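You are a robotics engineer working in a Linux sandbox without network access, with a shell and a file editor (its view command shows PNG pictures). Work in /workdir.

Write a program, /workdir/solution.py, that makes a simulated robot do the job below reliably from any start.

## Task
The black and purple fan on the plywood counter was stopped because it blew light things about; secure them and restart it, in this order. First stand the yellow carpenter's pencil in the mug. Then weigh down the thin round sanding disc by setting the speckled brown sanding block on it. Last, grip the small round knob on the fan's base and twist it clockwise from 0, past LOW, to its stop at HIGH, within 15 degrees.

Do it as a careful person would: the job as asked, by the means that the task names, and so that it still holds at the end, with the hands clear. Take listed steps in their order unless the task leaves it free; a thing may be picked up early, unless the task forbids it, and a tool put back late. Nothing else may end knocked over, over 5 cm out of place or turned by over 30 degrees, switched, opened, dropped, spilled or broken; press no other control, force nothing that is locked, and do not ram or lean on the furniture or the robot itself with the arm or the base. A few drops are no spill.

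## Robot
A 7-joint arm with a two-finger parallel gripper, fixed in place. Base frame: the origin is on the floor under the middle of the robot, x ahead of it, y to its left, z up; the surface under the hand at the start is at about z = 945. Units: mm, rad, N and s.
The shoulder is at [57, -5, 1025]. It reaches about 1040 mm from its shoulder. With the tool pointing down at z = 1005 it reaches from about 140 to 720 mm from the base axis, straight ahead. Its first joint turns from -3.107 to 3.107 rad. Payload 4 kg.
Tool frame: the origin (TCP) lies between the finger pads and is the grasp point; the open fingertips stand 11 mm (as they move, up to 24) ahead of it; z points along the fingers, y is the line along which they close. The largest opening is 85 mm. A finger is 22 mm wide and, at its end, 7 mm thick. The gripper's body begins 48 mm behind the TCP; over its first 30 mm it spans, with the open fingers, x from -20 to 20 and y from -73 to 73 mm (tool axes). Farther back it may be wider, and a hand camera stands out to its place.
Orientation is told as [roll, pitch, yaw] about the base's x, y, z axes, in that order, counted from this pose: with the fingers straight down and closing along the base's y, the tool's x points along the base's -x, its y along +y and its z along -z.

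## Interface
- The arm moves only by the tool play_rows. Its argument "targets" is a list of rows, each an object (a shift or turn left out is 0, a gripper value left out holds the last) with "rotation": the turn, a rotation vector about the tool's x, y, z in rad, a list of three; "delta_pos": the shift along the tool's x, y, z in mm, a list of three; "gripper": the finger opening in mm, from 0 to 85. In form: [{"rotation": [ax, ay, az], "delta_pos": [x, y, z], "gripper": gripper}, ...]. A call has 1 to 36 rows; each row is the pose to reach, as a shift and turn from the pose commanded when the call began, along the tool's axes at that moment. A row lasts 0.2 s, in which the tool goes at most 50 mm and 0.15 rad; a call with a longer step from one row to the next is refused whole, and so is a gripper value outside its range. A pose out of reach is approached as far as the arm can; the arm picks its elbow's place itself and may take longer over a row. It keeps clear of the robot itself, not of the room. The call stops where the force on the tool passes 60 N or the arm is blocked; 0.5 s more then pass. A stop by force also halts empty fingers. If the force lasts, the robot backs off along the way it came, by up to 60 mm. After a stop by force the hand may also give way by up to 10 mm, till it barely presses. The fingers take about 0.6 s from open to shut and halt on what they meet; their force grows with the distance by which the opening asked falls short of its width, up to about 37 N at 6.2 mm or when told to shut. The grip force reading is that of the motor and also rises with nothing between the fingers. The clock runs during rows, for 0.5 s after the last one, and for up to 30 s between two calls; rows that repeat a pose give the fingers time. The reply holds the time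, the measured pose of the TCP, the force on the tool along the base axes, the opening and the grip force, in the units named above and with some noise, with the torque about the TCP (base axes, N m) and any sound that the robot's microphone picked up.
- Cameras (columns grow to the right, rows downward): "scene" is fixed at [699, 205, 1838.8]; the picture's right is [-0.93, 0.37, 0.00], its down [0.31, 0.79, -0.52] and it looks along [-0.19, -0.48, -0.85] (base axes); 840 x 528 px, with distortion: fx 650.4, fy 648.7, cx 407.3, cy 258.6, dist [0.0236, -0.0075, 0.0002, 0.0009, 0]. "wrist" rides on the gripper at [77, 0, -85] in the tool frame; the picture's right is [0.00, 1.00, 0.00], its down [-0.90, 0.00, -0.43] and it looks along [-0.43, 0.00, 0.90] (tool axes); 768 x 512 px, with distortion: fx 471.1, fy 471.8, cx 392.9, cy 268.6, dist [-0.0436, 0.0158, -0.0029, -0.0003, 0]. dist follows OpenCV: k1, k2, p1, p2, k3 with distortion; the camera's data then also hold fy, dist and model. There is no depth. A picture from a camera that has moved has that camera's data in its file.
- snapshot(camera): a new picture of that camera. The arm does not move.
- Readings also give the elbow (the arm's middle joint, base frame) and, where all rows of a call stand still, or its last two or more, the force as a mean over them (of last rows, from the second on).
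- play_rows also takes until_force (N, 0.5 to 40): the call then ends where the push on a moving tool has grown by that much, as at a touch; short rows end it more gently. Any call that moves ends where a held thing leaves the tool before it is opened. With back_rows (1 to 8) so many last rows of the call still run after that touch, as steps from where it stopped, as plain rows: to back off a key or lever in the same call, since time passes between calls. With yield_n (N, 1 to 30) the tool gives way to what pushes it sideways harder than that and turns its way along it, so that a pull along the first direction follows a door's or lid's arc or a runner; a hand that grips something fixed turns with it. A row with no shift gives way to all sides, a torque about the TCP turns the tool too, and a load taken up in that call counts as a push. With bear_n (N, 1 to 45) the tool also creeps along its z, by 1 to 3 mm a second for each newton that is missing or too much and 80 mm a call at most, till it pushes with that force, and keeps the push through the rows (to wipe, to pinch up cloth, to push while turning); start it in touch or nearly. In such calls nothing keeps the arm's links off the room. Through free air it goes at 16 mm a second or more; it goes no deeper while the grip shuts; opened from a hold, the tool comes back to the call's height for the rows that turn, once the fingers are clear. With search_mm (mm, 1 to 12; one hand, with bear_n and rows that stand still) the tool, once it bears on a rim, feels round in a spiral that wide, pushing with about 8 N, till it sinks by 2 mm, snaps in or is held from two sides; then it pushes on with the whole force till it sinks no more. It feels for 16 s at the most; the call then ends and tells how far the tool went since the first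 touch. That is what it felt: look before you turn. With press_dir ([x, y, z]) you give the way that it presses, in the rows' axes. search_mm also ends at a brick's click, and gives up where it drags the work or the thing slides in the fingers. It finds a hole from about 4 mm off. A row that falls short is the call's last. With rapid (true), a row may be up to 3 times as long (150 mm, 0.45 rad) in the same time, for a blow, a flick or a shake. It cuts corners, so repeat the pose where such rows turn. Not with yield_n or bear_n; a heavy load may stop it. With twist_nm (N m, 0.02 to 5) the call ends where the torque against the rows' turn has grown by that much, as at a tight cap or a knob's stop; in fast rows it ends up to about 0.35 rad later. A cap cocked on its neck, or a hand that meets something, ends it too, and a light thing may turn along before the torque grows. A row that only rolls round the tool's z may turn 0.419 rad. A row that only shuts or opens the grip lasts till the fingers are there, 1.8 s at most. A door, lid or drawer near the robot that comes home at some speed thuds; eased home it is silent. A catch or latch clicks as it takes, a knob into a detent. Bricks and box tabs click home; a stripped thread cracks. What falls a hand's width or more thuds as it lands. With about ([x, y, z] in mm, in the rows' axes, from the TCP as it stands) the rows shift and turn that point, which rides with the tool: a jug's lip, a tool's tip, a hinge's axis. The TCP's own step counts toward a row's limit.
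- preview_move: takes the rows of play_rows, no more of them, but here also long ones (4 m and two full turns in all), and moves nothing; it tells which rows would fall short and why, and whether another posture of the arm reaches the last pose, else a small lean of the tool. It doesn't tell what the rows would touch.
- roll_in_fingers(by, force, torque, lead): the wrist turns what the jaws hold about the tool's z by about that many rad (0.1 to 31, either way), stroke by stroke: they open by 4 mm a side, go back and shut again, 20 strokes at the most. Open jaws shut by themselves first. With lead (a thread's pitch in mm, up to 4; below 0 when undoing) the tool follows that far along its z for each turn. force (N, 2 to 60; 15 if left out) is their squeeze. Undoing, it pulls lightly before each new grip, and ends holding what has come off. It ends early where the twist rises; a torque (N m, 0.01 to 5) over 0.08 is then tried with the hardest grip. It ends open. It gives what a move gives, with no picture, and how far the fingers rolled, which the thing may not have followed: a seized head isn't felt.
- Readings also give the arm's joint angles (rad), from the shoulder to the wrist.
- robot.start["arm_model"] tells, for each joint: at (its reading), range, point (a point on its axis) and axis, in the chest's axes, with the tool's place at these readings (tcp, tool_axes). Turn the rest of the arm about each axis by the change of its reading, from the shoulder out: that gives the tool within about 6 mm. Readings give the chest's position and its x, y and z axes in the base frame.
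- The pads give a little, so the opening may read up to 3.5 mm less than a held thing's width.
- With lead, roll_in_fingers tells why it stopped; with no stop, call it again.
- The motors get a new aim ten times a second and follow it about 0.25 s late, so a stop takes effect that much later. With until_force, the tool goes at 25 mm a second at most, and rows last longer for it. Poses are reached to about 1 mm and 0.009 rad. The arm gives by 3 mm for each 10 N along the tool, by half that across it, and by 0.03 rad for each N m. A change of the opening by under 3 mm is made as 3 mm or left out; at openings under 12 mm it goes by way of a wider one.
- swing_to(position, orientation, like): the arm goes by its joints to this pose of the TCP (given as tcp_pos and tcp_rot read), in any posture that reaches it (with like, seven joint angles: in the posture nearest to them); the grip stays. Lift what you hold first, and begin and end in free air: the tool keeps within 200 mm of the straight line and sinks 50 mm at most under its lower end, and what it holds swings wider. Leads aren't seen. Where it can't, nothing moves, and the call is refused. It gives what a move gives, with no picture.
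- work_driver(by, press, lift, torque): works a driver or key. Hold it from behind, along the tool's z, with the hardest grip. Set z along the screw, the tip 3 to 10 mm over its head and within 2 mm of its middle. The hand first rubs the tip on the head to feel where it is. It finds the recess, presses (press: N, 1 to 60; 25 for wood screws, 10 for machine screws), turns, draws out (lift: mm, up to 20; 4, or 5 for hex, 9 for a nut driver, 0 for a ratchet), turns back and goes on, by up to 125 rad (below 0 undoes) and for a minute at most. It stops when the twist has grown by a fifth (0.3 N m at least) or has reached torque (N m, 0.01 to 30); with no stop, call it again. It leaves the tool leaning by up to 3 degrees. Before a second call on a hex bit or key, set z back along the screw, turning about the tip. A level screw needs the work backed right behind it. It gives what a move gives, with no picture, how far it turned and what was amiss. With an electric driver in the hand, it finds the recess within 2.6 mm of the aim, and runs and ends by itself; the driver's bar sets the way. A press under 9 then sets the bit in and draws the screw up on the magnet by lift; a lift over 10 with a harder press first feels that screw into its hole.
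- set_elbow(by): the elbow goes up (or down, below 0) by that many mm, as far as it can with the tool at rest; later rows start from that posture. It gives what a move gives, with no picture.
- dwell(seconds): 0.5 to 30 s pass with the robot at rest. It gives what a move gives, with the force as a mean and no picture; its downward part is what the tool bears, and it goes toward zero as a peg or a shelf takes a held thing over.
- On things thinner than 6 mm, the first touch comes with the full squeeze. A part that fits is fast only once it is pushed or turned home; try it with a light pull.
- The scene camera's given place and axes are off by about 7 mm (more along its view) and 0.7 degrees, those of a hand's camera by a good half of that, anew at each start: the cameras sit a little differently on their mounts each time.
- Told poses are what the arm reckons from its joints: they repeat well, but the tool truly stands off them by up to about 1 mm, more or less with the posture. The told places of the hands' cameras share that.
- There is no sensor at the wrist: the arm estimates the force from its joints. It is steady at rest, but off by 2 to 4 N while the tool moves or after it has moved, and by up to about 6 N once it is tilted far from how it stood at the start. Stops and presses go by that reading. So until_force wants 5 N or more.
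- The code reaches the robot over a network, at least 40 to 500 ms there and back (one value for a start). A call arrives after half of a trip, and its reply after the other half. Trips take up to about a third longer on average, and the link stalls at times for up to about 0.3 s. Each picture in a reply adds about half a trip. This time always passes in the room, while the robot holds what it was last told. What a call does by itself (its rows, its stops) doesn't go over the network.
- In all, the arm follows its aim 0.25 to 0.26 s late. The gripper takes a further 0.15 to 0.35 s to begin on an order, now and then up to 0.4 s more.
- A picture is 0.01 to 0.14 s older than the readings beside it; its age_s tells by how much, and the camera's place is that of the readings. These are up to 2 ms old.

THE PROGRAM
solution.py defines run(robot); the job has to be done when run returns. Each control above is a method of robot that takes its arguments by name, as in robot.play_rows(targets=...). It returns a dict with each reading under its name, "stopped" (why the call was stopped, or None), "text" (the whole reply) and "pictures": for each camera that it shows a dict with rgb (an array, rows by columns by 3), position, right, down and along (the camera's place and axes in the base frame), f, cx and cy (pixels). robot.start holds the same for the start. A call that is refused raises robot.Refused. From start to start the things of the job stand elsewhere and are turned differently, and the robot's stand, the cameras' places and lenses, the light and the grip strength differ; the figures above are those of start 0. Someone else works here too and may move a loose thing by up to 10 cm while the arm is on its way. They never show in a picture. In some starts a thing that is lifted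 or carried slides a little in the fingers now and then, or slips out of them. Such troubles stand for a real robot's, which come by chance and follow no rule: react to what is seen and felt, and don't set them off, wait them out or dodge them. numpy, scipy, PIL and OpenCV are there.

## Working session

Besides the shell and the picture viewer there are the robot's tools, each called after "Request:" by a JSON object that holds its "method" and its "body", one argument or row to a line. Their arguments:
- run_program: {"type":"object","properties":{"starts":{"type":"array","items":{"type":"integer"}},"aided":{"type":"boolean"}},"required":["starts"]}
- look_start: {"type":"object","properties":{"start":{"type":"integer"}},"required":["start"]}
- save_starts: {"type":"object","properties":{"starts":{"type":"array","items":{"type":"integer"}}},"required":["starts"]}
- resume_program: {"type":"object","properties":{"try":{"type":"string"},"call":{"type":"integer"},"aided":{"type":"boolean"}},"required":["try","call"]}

Start 0 reads:
time: 0.0
tcp_pos: [271.4, -260.4, 1230.8]
tcp_rot: [0.005, 0.002, -0.002]
contact_force: [0.0, 0.0, 0.0]
moment: [0.0, 0.0, 0.0]
grip_width: 85.1
grip_force: 0.0
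joint angles: [-0.559, 0.084, 0.389, 1.182, -0.035, 1.887, -2.208]
elbow: [88.9, -25.1, 1444.0]
chest position: [0.0, 0.0, 1024.7]
chest axes: [[1.0, 0.0, 0.0], [0.0, 1.0, 0.0], [0.0, 0.0, 1.0]]
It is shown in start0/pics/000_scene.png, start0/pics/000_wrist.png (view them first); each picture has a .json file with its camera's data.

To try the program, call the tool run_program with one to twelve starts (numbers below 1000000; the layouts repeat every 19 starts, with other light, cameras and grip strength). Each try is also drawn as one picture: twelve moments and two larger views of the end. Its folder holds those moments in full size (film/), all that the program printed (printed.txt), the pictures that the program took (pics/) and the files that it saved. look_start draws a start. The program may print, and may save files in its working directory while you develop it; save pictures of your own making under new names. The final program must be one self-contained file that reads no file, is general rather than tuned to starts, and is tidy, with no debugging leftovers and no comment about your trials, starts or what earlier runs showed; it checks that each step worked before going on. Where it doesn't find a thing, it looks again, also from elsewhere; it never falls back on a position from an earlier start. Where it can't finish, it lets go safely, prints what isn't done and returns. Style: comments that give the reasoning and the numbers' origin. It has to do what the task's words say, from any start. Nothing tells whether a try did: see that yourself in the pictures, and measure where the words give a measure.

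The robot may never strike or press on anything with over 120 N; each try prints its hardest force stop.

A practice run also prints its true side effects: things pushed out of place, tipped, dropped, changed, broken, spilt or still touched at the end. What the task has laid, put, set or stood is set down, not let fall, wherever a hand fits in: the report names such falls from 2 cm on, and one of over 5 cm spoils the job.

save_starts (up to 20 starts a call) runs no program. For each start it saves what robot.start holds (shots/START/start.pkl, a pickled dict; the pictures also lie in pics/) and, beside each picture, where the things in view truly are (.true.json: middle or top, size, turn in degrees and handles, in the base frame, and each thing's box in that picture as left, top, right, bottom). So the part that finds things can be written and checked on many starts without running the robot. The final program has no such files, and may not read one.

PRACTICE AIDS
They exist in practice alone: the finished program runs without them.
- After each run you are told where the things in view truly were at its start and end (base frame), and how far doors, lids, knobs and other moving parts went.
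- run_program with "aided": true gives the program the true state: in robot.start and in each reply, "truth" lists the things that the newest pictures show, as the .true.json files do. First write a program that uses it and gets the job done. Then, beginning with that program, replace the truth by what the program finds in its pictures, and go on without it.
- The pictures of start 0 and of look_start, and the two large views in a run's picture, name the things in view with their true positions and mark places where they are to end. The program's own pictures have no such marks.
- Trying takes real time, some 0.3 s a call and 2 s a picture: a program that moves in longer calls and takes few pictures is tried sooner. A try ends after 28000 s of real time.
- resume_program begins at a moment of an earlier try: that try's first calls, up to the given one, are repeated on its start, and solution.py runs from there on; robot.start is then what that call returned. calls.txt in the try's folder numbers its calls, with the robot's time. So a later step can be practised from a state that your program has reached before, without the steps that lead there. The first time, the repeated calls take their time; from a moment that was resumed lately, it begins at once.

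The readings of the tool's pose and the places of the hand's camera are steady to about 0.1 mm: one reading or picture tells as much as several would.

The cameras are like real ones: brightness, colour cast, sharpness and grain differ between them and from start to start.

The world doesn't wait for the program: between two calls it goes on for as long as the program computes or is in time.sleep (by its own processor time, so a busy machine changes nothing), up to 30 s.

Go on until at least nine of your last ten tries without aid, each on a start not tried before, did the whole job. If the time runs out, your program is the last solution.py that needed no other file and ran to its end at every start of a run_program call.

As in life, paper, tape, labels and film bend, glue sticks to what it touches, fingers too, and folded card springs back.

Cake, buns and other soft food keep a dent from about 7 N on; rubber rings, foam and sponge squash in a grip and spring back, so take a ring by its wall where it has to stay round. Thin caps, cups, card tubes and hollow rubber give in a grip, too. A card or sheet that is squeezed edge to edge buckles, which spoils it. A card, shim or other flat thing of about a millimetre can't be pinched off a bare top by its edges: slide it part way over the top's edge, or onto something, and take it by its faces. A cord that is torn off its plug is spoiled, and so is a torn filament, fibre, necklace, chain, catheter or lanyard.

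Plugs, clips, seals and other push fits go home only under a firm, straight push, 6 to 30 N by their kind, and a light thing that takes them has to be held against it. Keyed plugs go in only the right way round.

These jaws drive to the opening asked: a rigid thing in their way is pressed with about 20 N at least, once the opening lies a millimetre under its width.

```bash
cd /workdir; ls -laR . | head -50; cat start0/pics/*.json; python3 -c "import cv2, numpy, scipy; print(cv2.__version__, numpy.__version__, scipy.__version__)"; nproc; free -g
```

```text
.:
total 16
drwxr-xr-x  4 agent agent 4096 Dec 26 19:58 .
drwxr-xr-x 22 root  root  4096 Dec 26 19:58 ..
drwxr-xr-x  2 agent agent 4096 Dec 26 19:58 pics
drwxr-xr-x  3 agent agent 4096 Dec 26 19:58 start0

./pics:
total 8
drwxr-xr-x 2 agent agent 4096 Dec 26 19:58 .
drwxr-xr-x 4 agent agent 4096 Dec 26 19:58 ..

./start0:
total 12
drwxr-xr-x 3 agent agent 4096 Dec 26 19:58 .
drwxr-xr-x 4 agent agent 4096 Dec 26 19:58 ..
drwxr-xr-x 2 agent agent 4096 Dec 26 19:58 pics

./start0/pics:
total 1024
drwxr-xr-x 2 agent agent   4096 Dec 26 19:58 .
drwxr-xr-x 3 agent agent   4096 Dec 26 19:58 ..
-rw-r--r-- 1 agent agent    273 Jan  1  1970 000_scene.json
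-rw-r--r-- 1 agent agent 613440 Jan  1  1970 000_scene.png
-rw-r--r-- 1 agent agent    274 Jan  1  1970 000_wrist.json
-rw-r--r-- 1 agent agent 416057 Jan  1  1970 000_wrist.png
{"position": [699.0, 205.0, 1838.8], "right": [-0.9296, 0.3685, 0.0], "down": [0.3147, 0.794, -0.5201], "along": [-0.1916, -0.4835, -0.8541], "f": 650.4, "cx": 407.3, "cy": 258.6, "fy": 648.7, "dist": [0.0236, -0.0075, 0.0002, 0.0009, 0], "model": "radial", "age_s": 0.092}{"position": [195.2, -260.8, 1314.2], "right": [0.0011, 1.0, 0.0051], "down": [0.9037, -0.0031, 0.4282], "along": [0.4282, 0.0043, -0.9037], "f": 471.1, "cx": 392.9, "cy": 268.6, "fy": 471.8, "dist": [-0.0436, 0.0158, -0.0029, -0.0003, 0], "model": "radial", "age_s": 0.034}4.12.0 2.3.5 1.16.1
2
               total        used        free      shared  buff/cache   available
Mem:               3           0           3           0           0           3
Swap:              0           0           0
```

View /workdir/start0/pics/000_scene.png

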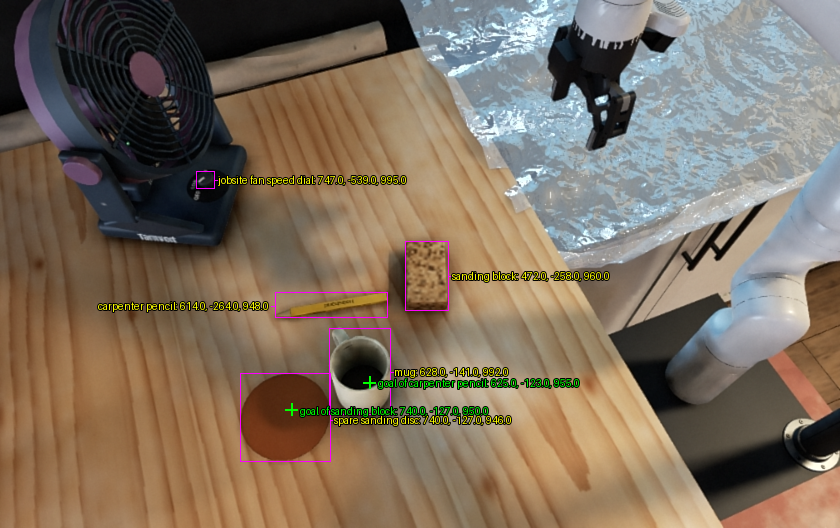

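View /workdir/start0/pics/000_wrist.png

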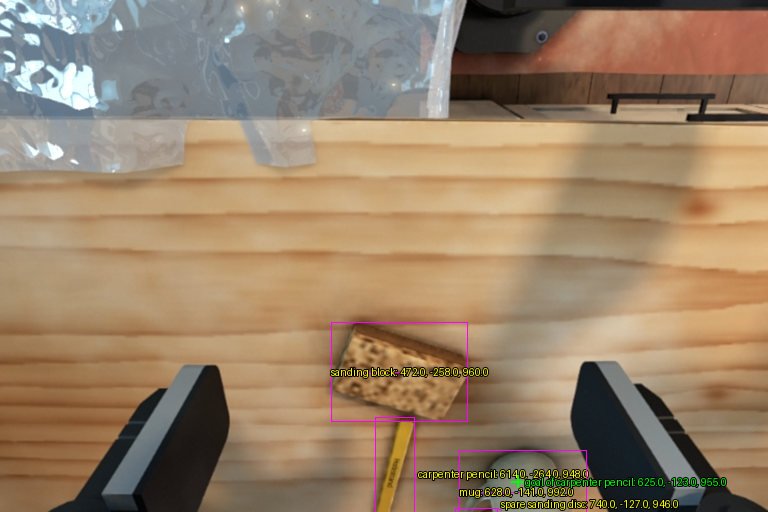

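Request:
{"method": "save_starts", "body": {
  "starts": [0,1,2,3,4,5,6,7,8,9,10,11,12,13,14,15,16,17,18]
}}

```text
shots/0: start.pkl, pics/000_scene.true.json, pics/000_wrist.true.json
shots/1: start.pkl, pics/000_scene.true.json, pics/000_wrist.true.json
shots/2: start.pkl, pics/000_scene.true.json, pics/000_wrist.true.json
shots/3: start.pkl, pics/000_scene.true.json, pics/000_wrist.true.json
shots/4: start.pkl, pics/000_scene.true.json, pics/000_wrist.true.json
shots/5: start.pkl, pics/000_scene.true.json, pics/000_wrist.true.json
shots/6: start.pkl, pics/000_scene.true.json, pics/000_wrist.true.json
shots/7: start.pkl, pics/000_scene.true.json, pics/000_wrist.true.json
shots/8: start.pkl, pics/000_scene.true.json, pics/000_wrist.true.json
shots/9: start.pkl, pics/000_scene.true.json, pics/000_wrist.true.json
shots/10: start.pkl, pics/000_scene.true.json, pics/000_wrist.true.json
shots/11: start.pkl, pics/000_scene.true.json, pics/000_wrist.true.json
shots/12: start.pkl, pics/000_scene.true.json, pics/000_wrist.true.json
shots/13: start.pkl, pics/000_scene.true.json, pics/000_wrist.true.json
shots/14: start.pkl, pics/000_scene.true.json, pics/000_wrist.true.json
shots/15: start.pkl, pics/000_scene.true.json, pics/000_wrist.true.json
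shots/16: start.pkl, pics/000_scene.true.json, pics/000_wrist.true.json
shots/17: start.pkl, pics/000_scene.true.json, pics/000_wrist.true.json
shots/18: start.pkl, pics/000_scene.true.json, pics/000_wrist.true.json
```

```bash
cd /workdir; ls shots/0 shots/0/pics; cat shots/0/pics/*.true.json; python3 -c "
import pickle
d=pickle.load(open('shots/0/start.pkl','rb'))
for k,v in d.items():
    if k=='pictures':
        for c,p in v.items(): print(c,{a:(b if a!='rgb' else b.shape) for a,b in p.items()})
    else: print(k,v)
"
```

```text
shots/0:
pics
start.pkl

shots/0/pics:
000_scene.json
000_scene.png
000_scene.true.json
000_wrist.json
000_wrist.png
000_wrist.true.json
{"time_s": 0.0, "things": [{"name": "carpenter pencil", "centre": [614.0, -264.0, 948.0], "size": [150.0, 15.0, 7.0], "yaw": -11.0, "tilt": 0, "foot_top_z": [945.0, 952.0], "box": [275, 292, 387, 317]}, {"name": "mug", "centre": [628.0, -141.0, 992.0], "size": [116.0, 78.0, 95.0], "yaw": -81.0, "tilt": 0, "foot_top_z": [945.0, 1040.0], "handles": [[636.0, -194.0, 1000.0]], "box": [329, 328, 390, 414]}, {"name": "sanding block", "centre": [472.0, -258.0, 960.0], "size": [110.0, 62.0, 30.0], "yaw": 69.0, "tilt": 0, "foot_top_z": [945.0, 975.0], "box": [405, 241, 448, 310]}, {"name": "spare sanding disc", "centre": [740.0, -127.0, 946.0], "size": [125.0, 125.0, 2.0], "yaw": -180.0, "tilt": 0, "foot_top_z": [945.0, 947.0], "box": [240, 373, 330, 461]}, {"name": "jobsite fan speed dial", "centre": [747.0, -539.0, 995.0], "handles": [[747.0, -539.0, 999.0]], "moves": "turns", "axis": [0.0, 0.0, -1.0], "pivot": [747.0, -539.0, 980.0], "now": 0.0, "shut_open": [0.0, 120.0], "box": [196, 171, 214, 188]}]}{"time_s": 0.0, "things": [{"name": "carpenter pencil", "centre": [614.0, -264.0, 948.0], "size": [150.0, 15.0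, 7.0], "yaw": -11.0, "tilt": 0, "foot_top_z": [945.0, 952.0], "box": [375, 417, 414, 527]}, {"name": "mug", "centre": [628.0, -141.0, 992.0], "size": [116.0, 78.0, 95.0], "yaw": -81.0, "tilt": 0, "foot_top_z": [945.0, 1040.0], "handles": [[636.0, -194.0, 1000.0]], "box": [459, 450, 586, 539]}, {"name": "sanding block", "centre": [472.0, -258.0, 960.0], "size": [110.0, 62.0, 30.0], "yaw": 69.0, "tilt": 0, "foot_top_z": [945.0, 975.0], "box": [331, 322, 467, 421]}, {"name": "spare sanding disc", "centre": [740.0, -127.0, 946.0], "size": [125.0, 125.0, 2.0], "yaw": -180.0, "tilt": 0, "foot_top_z": [945.0, 947.0], "box": [455, 508, 497, 539]}, {"name": "jobsite fan speed dial", "centre": [747.0, -539.0, 995.0], "handles": [[747.0, -539.0, 999.0]], "moves": "turns", "axis": [0.0, 0.0, -1.0], "pivot": [747.0, -539.0, 980.0], "now": 0.0, "shut_open": [0.0, 120.0]}]}stopped None
text time: 0.0
tcp_pos: [271.4, -260.4, 1230.8]
tcp_rot: [0.005, 0.002, -0.002]
contact_force: [0.0, 0.0, 0.0]
moment: [0.0, 0.0, 0.0]
grip_width: 85.1
grip_force: 0.0
joint angles: [-0.559, 0.084, 0.389, 1.182, -0.035, 1.887, -2.208]
elbow: [88.9, -25.1, 1444.0]
chest position: [0.0, 0.0, 1024.7]
chest axes: [[1.0, 0.0, 0.0], [0.0, 1.0, 0.0], [0.0, 0.0, 1.0]]
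time 0.0
tcp_pos [271.4, -260.4, 1230.8]
tcp_rot [0.005, 0.002, -0.002]
contact_force [0.0, 0.0, 0.0]
moment [0.0, 0.0, 0.0]
grip_width 85.1
grip_force 0.0
joint angles [-0.559, 0.084, 0.389, 1.182, -0.035, 1.887, -2.208]
elbow [88.9, -25.1, 1444.0]
chest position [0.0, 0.0, 1024.7]
chest axes [[1.0, 0.0, 0.0], [0.0, 1.0, 0.0], [0.0, 0.0, 1.0]]
scene {'position': array([ 699. ,  205. , 1838.8]), 'right': array([-0.9296,  0.3685,  0.    ]), 'down': array([ 0.3147,  0.794 , -0.5201]), 'along': array([-0.1916, -0.4835, -0.8541]), 'f': 650.4, 'cx': 407.3, 'cy': 258.6, 'fy': 648.7, 'dist': array([ 0.0236, -0.0075,  0.0002,  0.0009,  0.    ]), 'model': 'radial', 'age_s': 0.092, 'rgb': (528, 840, 3)}
wrist {'position': array([ 195.2, -260.8, 1314.2]), 'right': array([0.0011, 1.    , 0.0051]), 'down': array([ 0.9037, -0.0031,  0.4282]), 'along': array([ 0.4282,  0.0043, -0.9037]), 'f': 471.1, 'cx': 392.9, 'cy': 268.6, 'fy': 471.8, 'dist': array([-0.0436,  0.0158, -0.0029, -0.0003,  0.    ]), 'model': 'radial', 'age_s': 0.034, 'rgb': (512, 768, 3)}
arm_model {'at': [-0.55798, 0.08378, 0.38886, 1.18106, -0.03456, 1.88757, -2.20784], 'range': [[-3.05433, 3.05433], [-2.19911, 2.19911], [-3.05433, 3.05433], [0.03491, 2.53073], [-3.05433, 3.05433], [-2.04204, 2.04204], [-3.05433, 3.05433]], 'point': [[60.0, 0.0, -128.4], [57.2, -4.6, 0.0], [68.7, -19.3, 209.6], [88.8, -24.9, 419.1], [211.7, -180.8, 482.9], [271.7, -261.8, 515.4], [271.5, -261.0, 347.9]], 'axis': [[0.0, 0.0, 1.0], [0.5295, 0.8483, 0.0], [-0.071, 0.0443, -0.9965], [0.8104, 0.585, -0.0317], [-0.5649, 0.766, -0.307], [0.8046, 0.5938, 0.0011], [0.0019, -0.0044, 1.0]], 'slides': [False, False, False, False, False, False, False], 'tcp': [271.3, -260.4, 205.9], 'tool_axes': [[-1.0, 0.0012, 0.0019], [0.0013, 1.0, 0.0044], [-0.0019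, 0.0044, -1.0]]}
```

```bash
cd /workdir; mkdir -p dev; cat > dev/mont.py <<'E'
import sys,cv2,numpy as np
def mont(files,out,cols=2,scale=1.0,labels=None):
    ims=[cv2.imread(f) if isinstance(f,str) else f for f in files]
    ims=[cv2.resize(i,None,fx=scale,fy=scale,interpolation=cv2.INTER_AREA if scale<1 else cv2.INTER_CUBIC) for i in ims]
    h=max(i.shape[0] for i in ims); w=max(i.shape[1] for i in ims)
    rows=(len(ims)+cols-1)//cols
    M=np.zeros((rows*h,cols*w,3),np.uint8)
    for k,i in enumerate(ims):
        r,c=divmod(k,cols); M[r*h:r*h+i.shape[0],c*w:c*w+i.shape[1]]=i
        cv2.putText(M,str(labels[k] if labels else k),(c*w+5,r*h+18),0,0.6,(0,255,0),2)
    cv2.imwrite(out,M)
E
python3 -c "
import sys; sys.path.insert(0,'dev')
from mont import *
mont([f'shots/{i}/pics/000_scene.png' for i in range(1,10)],'dev/m1.png',3,0.7,list(range(1,10)))
mont([f'shots/{i}/pics/000_scene.png' for i in range(10,19)],'dev/m2.png',3,0.7,list(range(10,19)))
"
```

```text
(no output)
```

View /workdir/dev/m1.png

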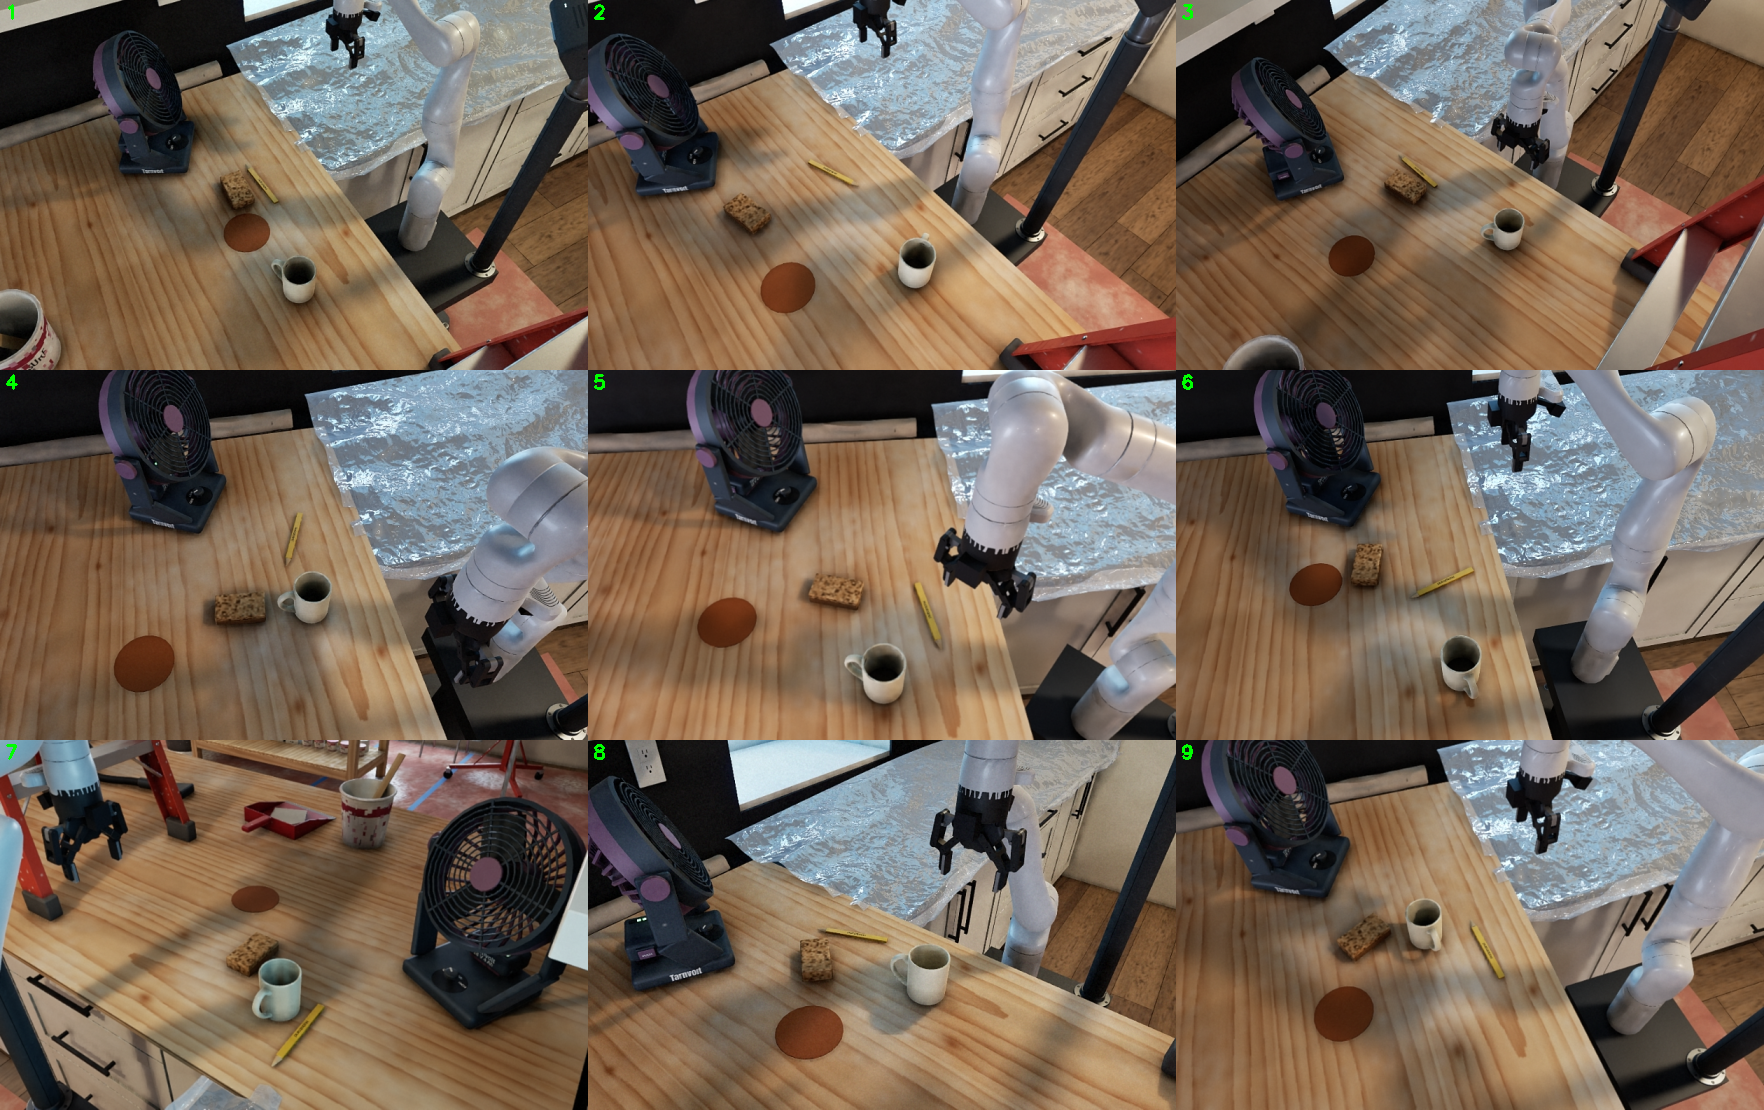

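View /workdir/dev/m2.png

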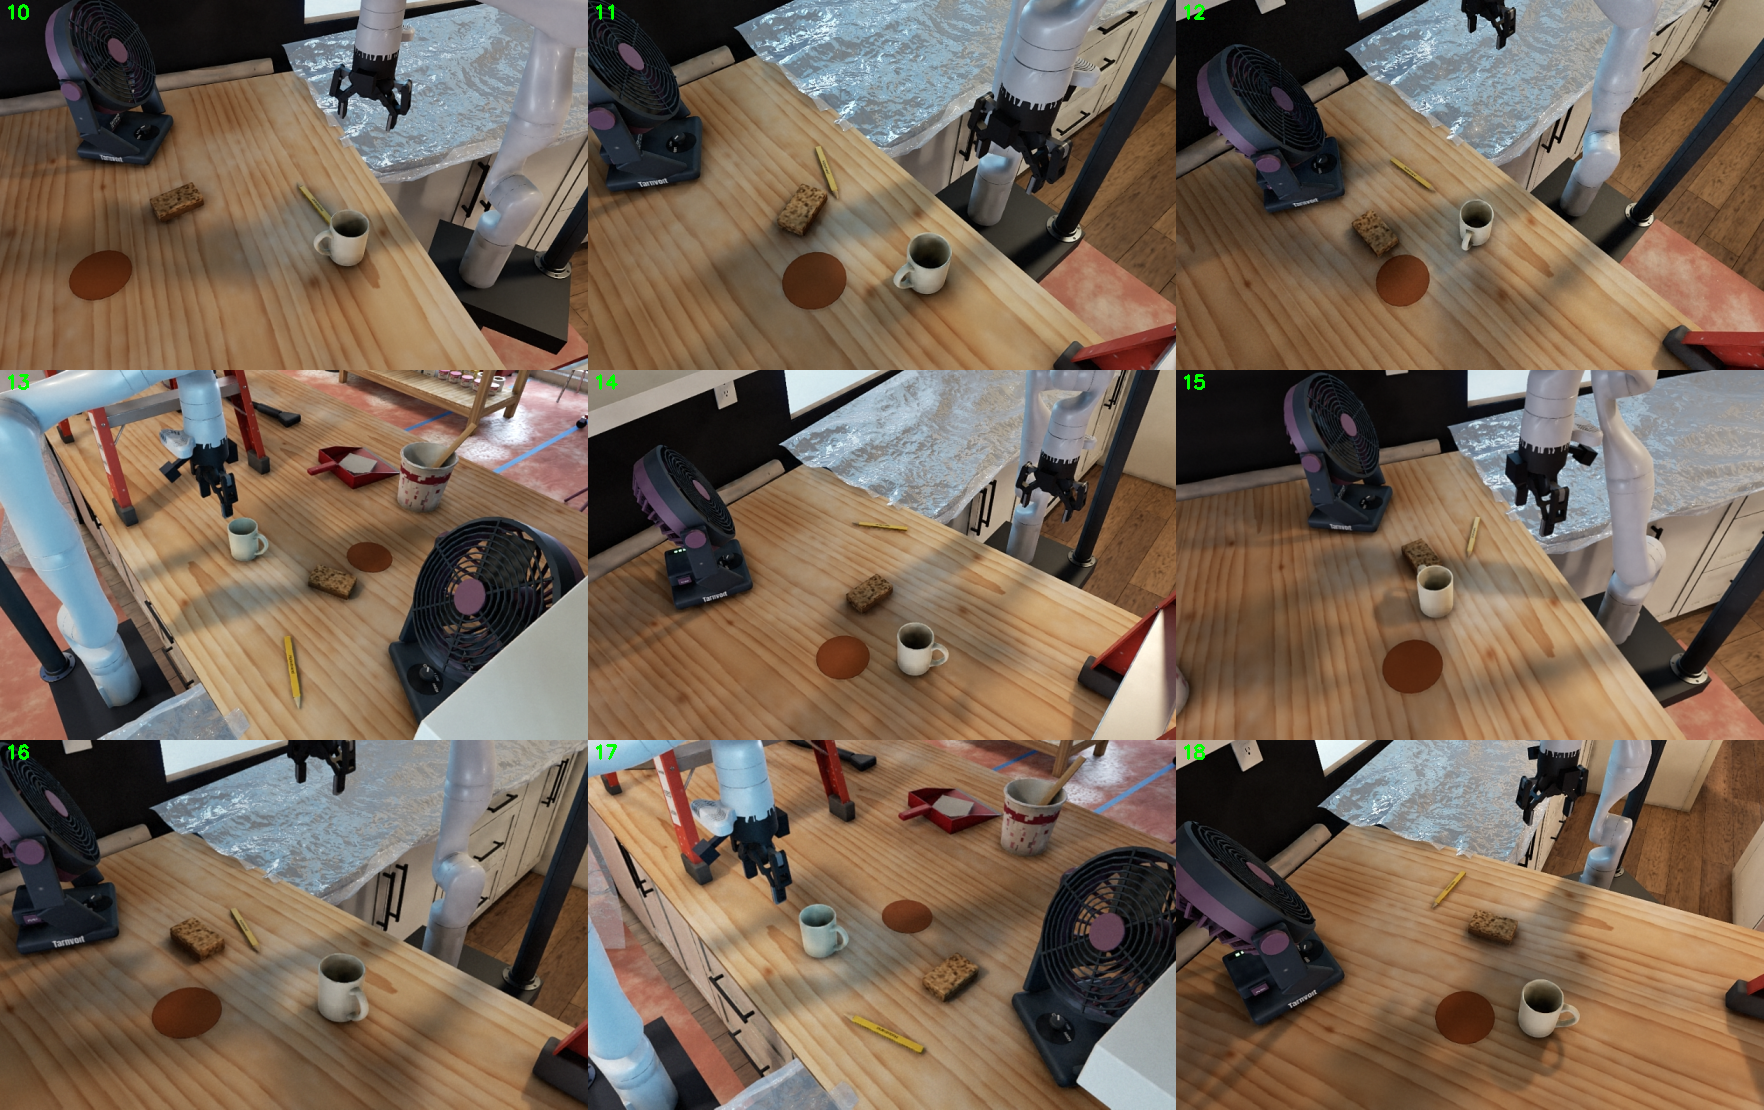

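```bash
cd /workdir; python3 -c "
import pickle,json
for i in range(19):
    d=pickle.load(open(f'shots/{i}/start.pkl','rb'))
    t=json.load(open(f'shots/{i}/pics/000_scene.true.json'))
    print(i,d['tcp_pos'],d['tcp_rot'],d['pictures']['scene']['position'],d['pictures']['scene']['rgb'].shape, d['chest position'], d['joint angles'])
    for o in t['things']: print('    ',o['name'],o['centre'],o.get('size'),o.get('yaw'),o.get('handles'),o.get('pivot'),o.get('now'),o.get('shut_open'),o.get('box'))
"
```

```text
0 [271.4, -260.4, 1230.8] [0.005, 0.002, -0.002] [ 699.   205.  1838.8] (528, 840, 3) [0.0, 0.0, 1024.7] [-0.559, 0.084, 0.389, 1.182, -0.035, 1.887, -2.208]
     carpenter pencil [614.0, -264.0, 948.0] [150.0, 15.0, 7.0] -11.0 None None None None [275, 292, 387, 317]
     mug [628.0, -141.0, 992.0] [116.0, 78.0, 95.0] -81.0 [[636.0, -194.0, 1000.0]] None None None [329, 328, 390, 414]
     sanding block [472.0, -258.0, 960.0] [110.0, 62.0, 30.0] 69.0 None None None None [405, 241, 448, 310]
     spare sanding disc [740.0, -127.0, 946.0] [125.0, 125.0, 2.0] -180.0 None None None None [240, 373, 330, 461]
     jobsite fan speed dial [747.0, -539.0, 995.0] None None [[747.0, -539.0, 999.0]] [747.0, -539.0, 980.0] 0.0 [0.0, 120.0] [196, 171, 214, 188]
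1 [137.0, -350.4, 1231.3] [-0.001, -0.002, 0.0] [ 799.8  561.  2052. ] (528, 840, 3) [-0.0, -0.2, 1024.8] [-1.124, 0.14, 0.297, 1.114, -0.044, 1.892, -1.737]
     carpenter pencil [441.0, -262.0, 948.0] [150.0, 15.0, 7.0] -86.0 None None None None [350, 234, 398, 292]
     mug [520.0, 58.0, 992.0] [116.0, 78.0, 95.0] -60.0 [[546.0, 12.0, 1000.0]] None None None [387, 365, 452, 433]
     sanding block [515.0, -274.0, 960.0] [110.0, 62.0, 30.0] -94.0 None None None None [314, 243, 364, 300]
     spare sanding disc [550.0, -139.0, 946.0] [125.0, 125.0, 2.0] 177.0 None None None None [320, 305, 386, 361]
     jobsite fan speed dial [601.0, -512.0, 995.0] None None [[601.0, -512.0, 999.0]] [601.0, -512.0, 980.0] 0.0 [0.0, 120.0] [244, 191, 258, 205]
2 [172.3, -334.1, 1231.3] [-0.003, 0.0, 0.0] [ 766.9  391.  1813.7] (528, 840, 3) [-0.0, -0.0, 1024.8] [-0.937, 0.124, 0.384, 1.136, -0.049, 1.887, -1.838]
     carpenter pencil [387.0, -260.0, 948.0] [150.0, 15.0, 7.0] 110.0 None None None None [314, 227, 387, 266]
     mug [396.0, 113.0, 992.0] [116.0, 78.0, 95.0] -151.0 [[349.0, 88.0, 1000.0]] None None None [443, 333, 498, 412]
     sanding block [640.0, -267.0, 960.0] [110.0, 62.0, 30.0] 103.0 None None None None [193, 275, 262, 335]
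     spare sanding disc [662.0, -33.0, 946.0] [125.0, 125.0, 2.0] 98.0 None None None None [246, 374, 325, 447]
     jobsite fan speed dial [654.0, -512.0, 995.0] None None [[654.0, -512.0, 999.0]] [654.0, -512.0, 980.0] 0.0 [0.0, 120.0] [149, 209, 165, 224]
3 [373.1, 50.6, 1231.1] [0.0, -0.002, -0.002] [1042.3  422.6 2157.8] (528, 840, 3) [0.0, -0.1, 1024.7] [1.972, -0.223, 1.477, 1.251, 0.236, 1.902, 2.721]
     carpenter pencil [409.0, -255.0, 948.0] [150.0, 15.0, 7.0] -97.0 None None None None [317, 221, 374, 269]
     mug [442.0, 73.0, 992.0] [116.0, 78.0, 95.0] -42.0 [[483.0, 37.0, 1000.0]] None None None [435, 297, 498, 358]
     sanding block [481.0, -245.0, 960.0] [110.0, 62.0, 30.0] -86.0 None None None None [297, 241, 358, 293]
     spare sanding disc [734.0, -210.0, 946.0] [125.0, 125.0, 2.0] 120.0 None None None None [218, 336, 285, 395]
     jobsite fan speed dial [560.0, -512.0, 995.0] None None [[560.0, -512.0, 999.0]] [560.0, -512.0, 980.0] 0.0 [0.0, 120.0] [199, 209, 214, 223]
4 [359.0, 113.2, 1231.1] [0.002, 0.0, 0.002] [ 643.5  346.3 1852.3] (528, 840, 3) [0.0, 0.0, 1024.7] [0.316, 0.049, -0.044, 1.213, 0.0, 1.878, 2.784]
     carpenter pencil [479.0, -356.0, 948.0] [150.0, 15.0, 7.0] 66.0 None None None None [407, 203, 432, 280]
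     mug [508.0, -142.0, 992.0] [116.0, 78.0, 95.0] 1.0 [[561.0, -141.0, 1000.0]] None None None [396, 287, 474, 362]
     sanding block [645.0, -170.0, 960.0] [110.0, 62.0, 30.0] 172.0 None None None None [307, 317, 380, 364]
     spare sanding disc [861.0, -92.0, 946.0] [125.0, 125.0, 2.0] 101.0 None None None None [162, 379, 250, 461]
     jobsite fan speed dial [699.0, -512.0, 995.0] None None [[699.0, -512.0, 999.0]] [699.0, -512.0, 980.0] 0.0 [0.0, 120.0] [275, 167, 291, 183]
5 [268.5, -263.3, 1231.1] [0.0, 0.0, 0.0] [ 668.  -114.8 1812.1] (528, 840, 3) [-0.1, 0.1, 1024.9] [-0.557, 0.082, 0.401, 1.182, -0.033, 1.885, -2.196]
     carpenter pencil [177.0, -393.0, 948.0] [150.0, 15.0, 7.0] 54.0 None None None None [466, 303, 506, 400]
     mug [376.0, -374.0, 992.0] [116.0, 78.0, 95.0] -67.0 [[397.0, -424.0, 1000.0]] None None None [366, 390, 455, 477]
     sanding block [271.0, -572.0, 960.0] [110.0, 62.0, 30.0] -63.0 None None None None [315, 290, 394, 344]
     spare sanding disc [472.0, -706.0, 946.0] [125.0, 125.0, 2.0] 65.0 None None None None [156, 325, 241, 397]
     jobsite fan speed dial [143.0, -867.0, 995.0] None None [[143.0, -867.0, 999.0]] [143.0, -867.0, 980.0] 0.0 [0.0, 120.0] [274, 165, 290, 182]
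6 [231.2, -296.7, 1231.0] [0.0, 0.002, -0.002] [ 473.5  425.6 1843.2] (528, 840, 3) [-0.2, 0.1, 1024.7] [-0.703, 0.099, 0.412, 1.164, -0.04, 1.887, -2.042]
     carpenter pencil [397.0, -191.0, 948.0] [150.0, 15.0, 7.0] 19.0 None None None None [333, 281, 426, 326]
     mug [402.0, 64.0, 992.0] [116.0, 78.0, 95.0] 101.0 [[392.0, 116.0, 1000.0]] None None None [378, 379, 436, 470]
     sanding block [579.0, -270.0, 960.0] [110.0, 62.0, 30.0] 79.0 None None None None [249, 248, 296, 308]
     spare sanding disc [706.0, -244.0, 946.0] [125.0, 125.0, 2.0] 110.0 None None None None [162, 276, 238, 337]
     jobsite fan speed dial [600.0, -512.0, 995.0] None None [[600.0, -512.0, 999.0]] [600.0, -512.0, 980.0] 0.0 [0.0, 120.0] [244, 161, 259, 176]
7 [-1.8, 376.1, 1231.4] [0.002, 0.0, 0.0] [ 691.2  -77.9 1661.8] (528, 840, 3) [-0.2, 0.2, 1024.9] [1.035, 0.394, -1.253, 1.007, 0.408, 1.972, 1.045]
     carpenter pencil [370.0, 467.0, 948.0] [150.0, 15.0, 7.0] -90.0 None None None None [387, 377, 464, 466]
     mug [303.0, 477.0, 992.0] [116.0, 78.0, 95.0] -94.0 [[299.0, 424.0, 1000.0]] None None None [360, 311, 431, 402]
     sanding block [171.0, 586.0, 960.0] [110.0, 62.0, 30.0] 89.0 None None None None [323, 274, 398, 339]
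     spare sanding disc [35.0, 781.0, 946.0] [125.0, 125.0, 2.0] 42.0 None None None None [330, 208, 399, 247]
     jobsite fan speed dial [562.0, 714.0, 995.0] None None [[562.0, 714.0, 999.0]] [562.0, 714.0, 980.0] 0.0 [0.0, 120.0] [634, 325, 656, 346]
8 [374.6, -36.6, 1231.0] [0.0, -0.002, 0.0] [ 969.1  210.3 1570.3] (528, 840, 3) [0.1, 0.1, 1025.0] [1.836, -0.414, 1.276, 1.251, 0.433, 1.979, 2.738]
     carpenter pencil [326.0, -318.0, 948.0] [150.0, 15.0, 7.0] -68.0 None None None None [328, 269, 428, 290]
     mug [392.0, -107.0, 992.0] [116.0, 78.0, 95.0] -71.0 [[410.0, -157.0, 1000.0]] None None None [431, 291, 518, 378]
     sanding block [456.0, -326.0, 960.0] [110.0, 62.0, 30.0] 46.0 None None None None [303, 283, 350, 345]
     spare sanding disc [601.0, -208.0, 946.0] [125.0, 125.0, 2.0] -174.0 None None None None [267, 379, 365, 456]
     jobsite fan speed dial [555.0, -562.0, 995.0] None None [[555.0, -562.0, 999.0]] [555.0, -562.0, 980.0] 0.0 [0.0, 120.0] [159, 260, 179, 278]
9 [281.9, -249.8, 1231.1] [0.0, 0.0, -0.002] [ 604.3  304.8 1815.3] (528, 840, 3) [0.2, 0.1, 1024.8] [-0.482, 0.077, 0.421, 1.189, -0.033, 1.883, -2.253]
     carpenter pencil [380.0, -184.0, 948.0] [150.0, 15.0, 7.0] -85.0 None None None None [420, 257, 469, 342]
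     mug [499.0, -253.0, 992.0] [116.0, 78.0, 95.0] 98.0 [[491.0, -200.0, 1000.0]] None None None [327, 226, 380, 302]
     sanding block [640.0, -307.0, 960.0] [110.0, 62.0, 30.0] -153.0 None None None None [229, 247, 307, 316]
     spare sanding disc [719.0, -139.0, 946.0] [125.0, 125.0, 2.0] 150.0 None None None None [197, 352, 283, 431]
     jobsite fan speed dial [694.0, -562.0, 995.0] None None [[694.0, -562.0, 999.0]] [694.0, -562.0, 980.0] 0.0 [0.0, 120.0] [199, 158, 216, 173]
10 [211.5, -311.2, 1231.0] [0.0, 0.0, 0.0] [ 921.2 -127.6 1738. ] (528, 840, 3) [0.2, 0.0, 1024.8] [-0.805, 0.108, 0.384, 1.154, -0.042, 1.887, -1.97]
     carpenter pencil [210.0, -398.0, 948.0] [150.0, 15.0, 7.0] -124.0 None None None None [424, 259, 474, 322]
     mug [322.0, -301.0, 992.0] [116.0, 78.0, 95.0] -46.0 [[359.0, -339.0, 1000.0]] None None None [448, 299, 528, 380]
     sanding block [356.0, -697.0, 960.0] [110.0, 62.0, 30.0] -31.0 None None None None [213, 260, 291, 318]
     spare sanding disc [588.0, -721.0, 946.0] [125.0, 125.0, 2.0] 104.0 None None None None [98, 357, 189, 430]
     jobsite fan speed dial [192.0, -916.0, 995.0] None None [[192.0, -916.0, 999.0]] [192.0, -916.0, 980.0] 0.0 [0.0, 120.0] [200, 176, 215, 191]
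11 [338.3, 164.3, 1253.7] [0.0, 0.0, 0.0] [ 779.4  393.2 1742.9] (528, 840, 3) [0.1, -0.1, 1024.9] [0.511, 0.077, -0.023, 1.105, 0.002, 1.96, 2.609]
     carpenter pencil [392.0, -247.0, 948.0] [150.0, 15.0, 7.0] 69.0 None None None None [324, 208, 358, 284]
     mug [432.0, 107.0, 992.0] [116.0, 78.0, 95.0] -6.0 [[485.0, 101.0, 1000.0]] None None None [436, 332, 520, 420]
     sanding block [506.0, -174.0, 960.0] [110.0, 62.0, 30.0] 26.0 None None None None [270, 262, 342, 337]
     spare sanding disc [582.0, -26.0, 946.0] [125.0, 125.0, 2.0] 173.0 None None None None [277, 360, 369, 442]
     jobsite fan speed dial [620.0, -512.0, 995.0] None None [[620.0, -512.0, 999.0]] [620.0, -512.0, 980.0] 0.0 [0.0, 120.0] [120, 189, 139, 206]
12 [169.9, -335.5, 1255.9] [0.0, 0.0, 0.0] [ 781.   186.7 1806.4] (528, 840, 3) [0.2, 0.2, 1024.8] [-0.962, 0.152, 0.391, 1.019, -0.063, 1.981, -1.817]
     carpenter pencil [441.0, -344.0, 948.0] [150.0, 15.0, 7.0] 95.0 None None None None [306, 224, 372, 274]
     mug [461.0, -83.0, 992.0] [116.0, 78.0, 95.0] 23.0 [[511.0, -63.0, 1000.0]] None None None [405, 285, 454, 358]
     sanding block [627.0, -259.0, 960.0] [110.0, 62.0, 30.0] 88.0 None None None None [251, 298, 318, 368]
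     spare sanding disc [653.0, -123.0, 946.0] [125.0, 125.0, 2.0] -107.0 None None None None [285, 363, 363, 438]
     jobsite fan speed dial [601.0, -512.0, 995.0] None None [[601.0, -512.0, 999.0]] [601.0, -512.0, 980.0] 0.0 [0.0, 120.0] [201, 221, 217, 236]
13 [372.1, -55.4, 1230.9] [0.0, 0.0, -0.002] [  64.7 -707.5 1718.4] (528, 840, 3) [0.1, 0.0, 1024.8] [0.33, 0.031, 0.541, 1.236, -0.016, 1.88, -2.937]
     carpenter pencil [372.0, -313.0, 948.0] [150.0, 15.0, 7.0] -119.0 None None None None [406, 380, 430, 484]
     mug [496.0, 40.0, 992.0] [116.0, 78.0, 95.0] -65.0 [[518.0, -9.0, 1000.0]] None None None [325, 211, 383, 273]
     sanding block [599.0, -186.0, 960.0] [110.0, 62.0, 30.0] -64.0 None None None None [440, 277, 510, 329]
     spare sanding disc [753.0, -167.0, 946.0] [125.0, 125.0, 2.0] 38.0 None None None None [495, 245, 561, 290]
     jobsite fan speed dial [552.0, -512.0, 995.0] None None [[552.0, -512.0, 999.0]] [552.0, -512.0, 980.0] 0.0 [0.0, 120.0] [599, 424, 620, 445]
14 [435.1, 159.8, 1230.4] [0.0, 0.0, -0.002] [1367.6  444.7 1898.8] (528, 840, 3) [-0.1, 0.0, 1024.6] [0.133, 0.304, -0.447, 0.929, 0.138, 1.936, 2.627]
     carpenter pencil [427.0, -306.0, 948.0] [150.0, 15.0, 7.0] -62.0 None None None None [377, 217, 456, 231]
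     mug [767.0, 79.0, 992.0] [116.0, 78.0, 95.0] 109.0 [[750.0, 129.0, 1000.0]] None None None [442, 360, 515, 436]
     sanding block [677.0, -150.0, 960.0] [110.0, 62.0, 30.0] -8.0 None None None None [368, 291, 435, 348]
     spare sanding disc [864.0, -76.0, 946.0] [125.0, 125.0, 2.0] 167.0 None None None None [325, 379, 402, 442]
     jobsite fan speed dial [838.0, -512.0, 995.0] None None [[838.0, -512.0, 999.0]] [838.0, -512.0, 980.0] 0.0 [0.0, 120.0] [194, 260, 209, 275]
15 [376.4, 9.2, 1254.0] [0.0, 0.0, 0.0] [ 692.4  478.5 1684.8] (528, 840, 3) [-0.0, 0.1, 1024.9] [2.028, -0.384, 1.335, 1.152, 0.422, 2.046, 2.634]
     carpenter pencil [352.0, -306.0, 948.0] [150.0, 15.0, 7.0] 59.0 None None None None [416, 209, 435, 269]
     mug [534.0, -119.0, 992.0] [116.0, 78.0, 95.0] -78.0 [[545.0, -171.0, 1000.0]] None None None [344, 278, 396, 354]
     sanding block [519.0, -255.0, 960.0] [110.0, 62.0, 30.0] -79.0 None None None None [322, 240, 381, 292]
     spare sanding disc [626.0, 31.0, 946.0] [125.0, 125.0, 2.0] 177.0 None None None None [295, 385, 382, 463]
     jobsite fan speed dial [594.0, -512.0, 995.0] None None [[594.0, -512.0, 999.0]] [594.0, -512.0, 980.0] 0.0 [0.0, 120.0] [270, 177, 284, 191]
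16 [313.5, -207.8, 1258.0] [0.0, 0.002, 0.0] [1007.7  372.8 1582.7] (528, 840, 3) [0.1, -0.0, 1025.1] [-0.548, 0.089, 0.168, 1.079, -0.016, 1.976, -2.431]
     carpenter pencil [457.0, -290.0, 948.0] [150.0, 15.0, 7.0] 68.0 None None None None [329, 240, 372, 304]
     mug [507.0, 31.0, 992.0] [116.0, 78.0, 95.0] 71.0 [[524.0, 81.0, 1000.0]] None None None [454, 305, 527, 403]
     sanding block [562.0, -320.0, 960.0] [110.0, 62.0, 30.0] 88.0 None None None None [243, 253, 321, 316]
     spare sanding disc [697.0, -177.0, 946.0] [125.0, 125.0, 2.0] -38.0 None None None None [217, 353, 317, 427]
     jobsite fan speed dial [654.0, -562.0, 995.0] None None [[654.0, -562.0, 999.0]] [654.0, -562.0, 980.0] 0.0 [0.0, 120.0] [125, 218, 145, 236]
17 [366.4, -86.9, 1231.3] [0.0, -0.002, -0.002] [  79.4 -706.2 1733.4] (528, 840, 3) [-0.2, 0.1, 1024.9] [0.182, 0.035, 0.492, 1.232, -0.017, 1.878, -2.836]
     carpenter pencil [454.0, -302.0, 948.0] [150.0, 15.0, 7.0] 110.0 None None None None [365, 390, 480, 449]
     mug [506.0, -41.0, 992.0] [116.0, 78.0, 95.0] -71.0 [[523.0, -92.0, 1000.0]] None None None [301, 234, 372, 311]
     sanding block [645.0, -289.0, 960.0] [110.0, 62.0, 30.0] -179.0 None None None None [477, 303, 558, 375]
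     spare sanding disc [722.0, -78.0, 946.0] [125.0, 125.0, 2.0] -151.0 None None None None [420, 228, 493, 277]
     jobsite fan speed dial [681.0, -512.0, 995.0] None None [[681.0, -512.0, 999.0]] [681.0, -512.0, 980.0] 0.0 [0.0, 120.0] [659, 393, 683, 416]
18 [194.4, -321.8, 1230.5] [0.002, 0.0, -0.002] [ 815.7 -765.7 1698. ] (528, 840, 3) [-0.1, -0.1, 1024.9] [-0.864, 0.115, 0.382, 1.147, -0.045, 1.888, -1.913]
     carpenter pencil [35.0, -489.0, 948.0] [150.0, 15.0, 7.0] -52.0 None None None None [364, 187, 414, 240]
     mug [500.0, -452.0, 992.0] [116.0, 78.0, 95.0] 49.0 [[535.0, -412.0, 1000.0]] None None None [488, 342, 577, 425]
     sanding block [224.0, -446.0, 960.0] [110.0, 62.0, 30.0] 47.0 None None None None [417, 242, 488, 293]
     spare sanding disc [424.0, -600.0, 946.0] [125.0, 125.0, 2.0] 149.0 None None None None [370, 358, 455, 435]
     jobsite fan speed dial [156.0, -880.0, 995.0] None None [[156.0, -880.0, 999.0]] [156.0, -880.0, 980.0] 0.0 [0.0, 120.0] [176, 287, 195, 305]
```

```bash
cd /workdir; python3 -c "
import sys,json; sys.path.insert(0,'dev')
from mont import *
ims=[];L=[]
for i in [0,4,5,7,8,9,13,17,11,16,14,18]:
    t=json.load(open(f'shots/{i}/pics/000_scene.true.json'))
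    b=[o for o in t['things'] if 'dial' in o['name']][0]['box']
    im=cv2.imread(f'shots/{i}/pics/000_scene.png')
    im=cv2.copyMakeBorder(im,60,60,60,60,0)
    cx,cy=(b[0]+b[2])//2+60,(b[1]+b[3])//2+60
    c=im[cy-50:cy+50,cx-50:cx+50]
    ims.append((255*(c/255.)**0.6).astype(np.uint8));L.append(i)
mont(ims,'dev/m1.png',4,4,L)
mont([f'shots/{i}/pics/000_wrist.png' for i in [1,3,4,5,7,8,11,14,18]],'dev/m2.png',3,0.6,[1,3,4,5,7,8,11,14,18])
"
```

```text
(no output)
```

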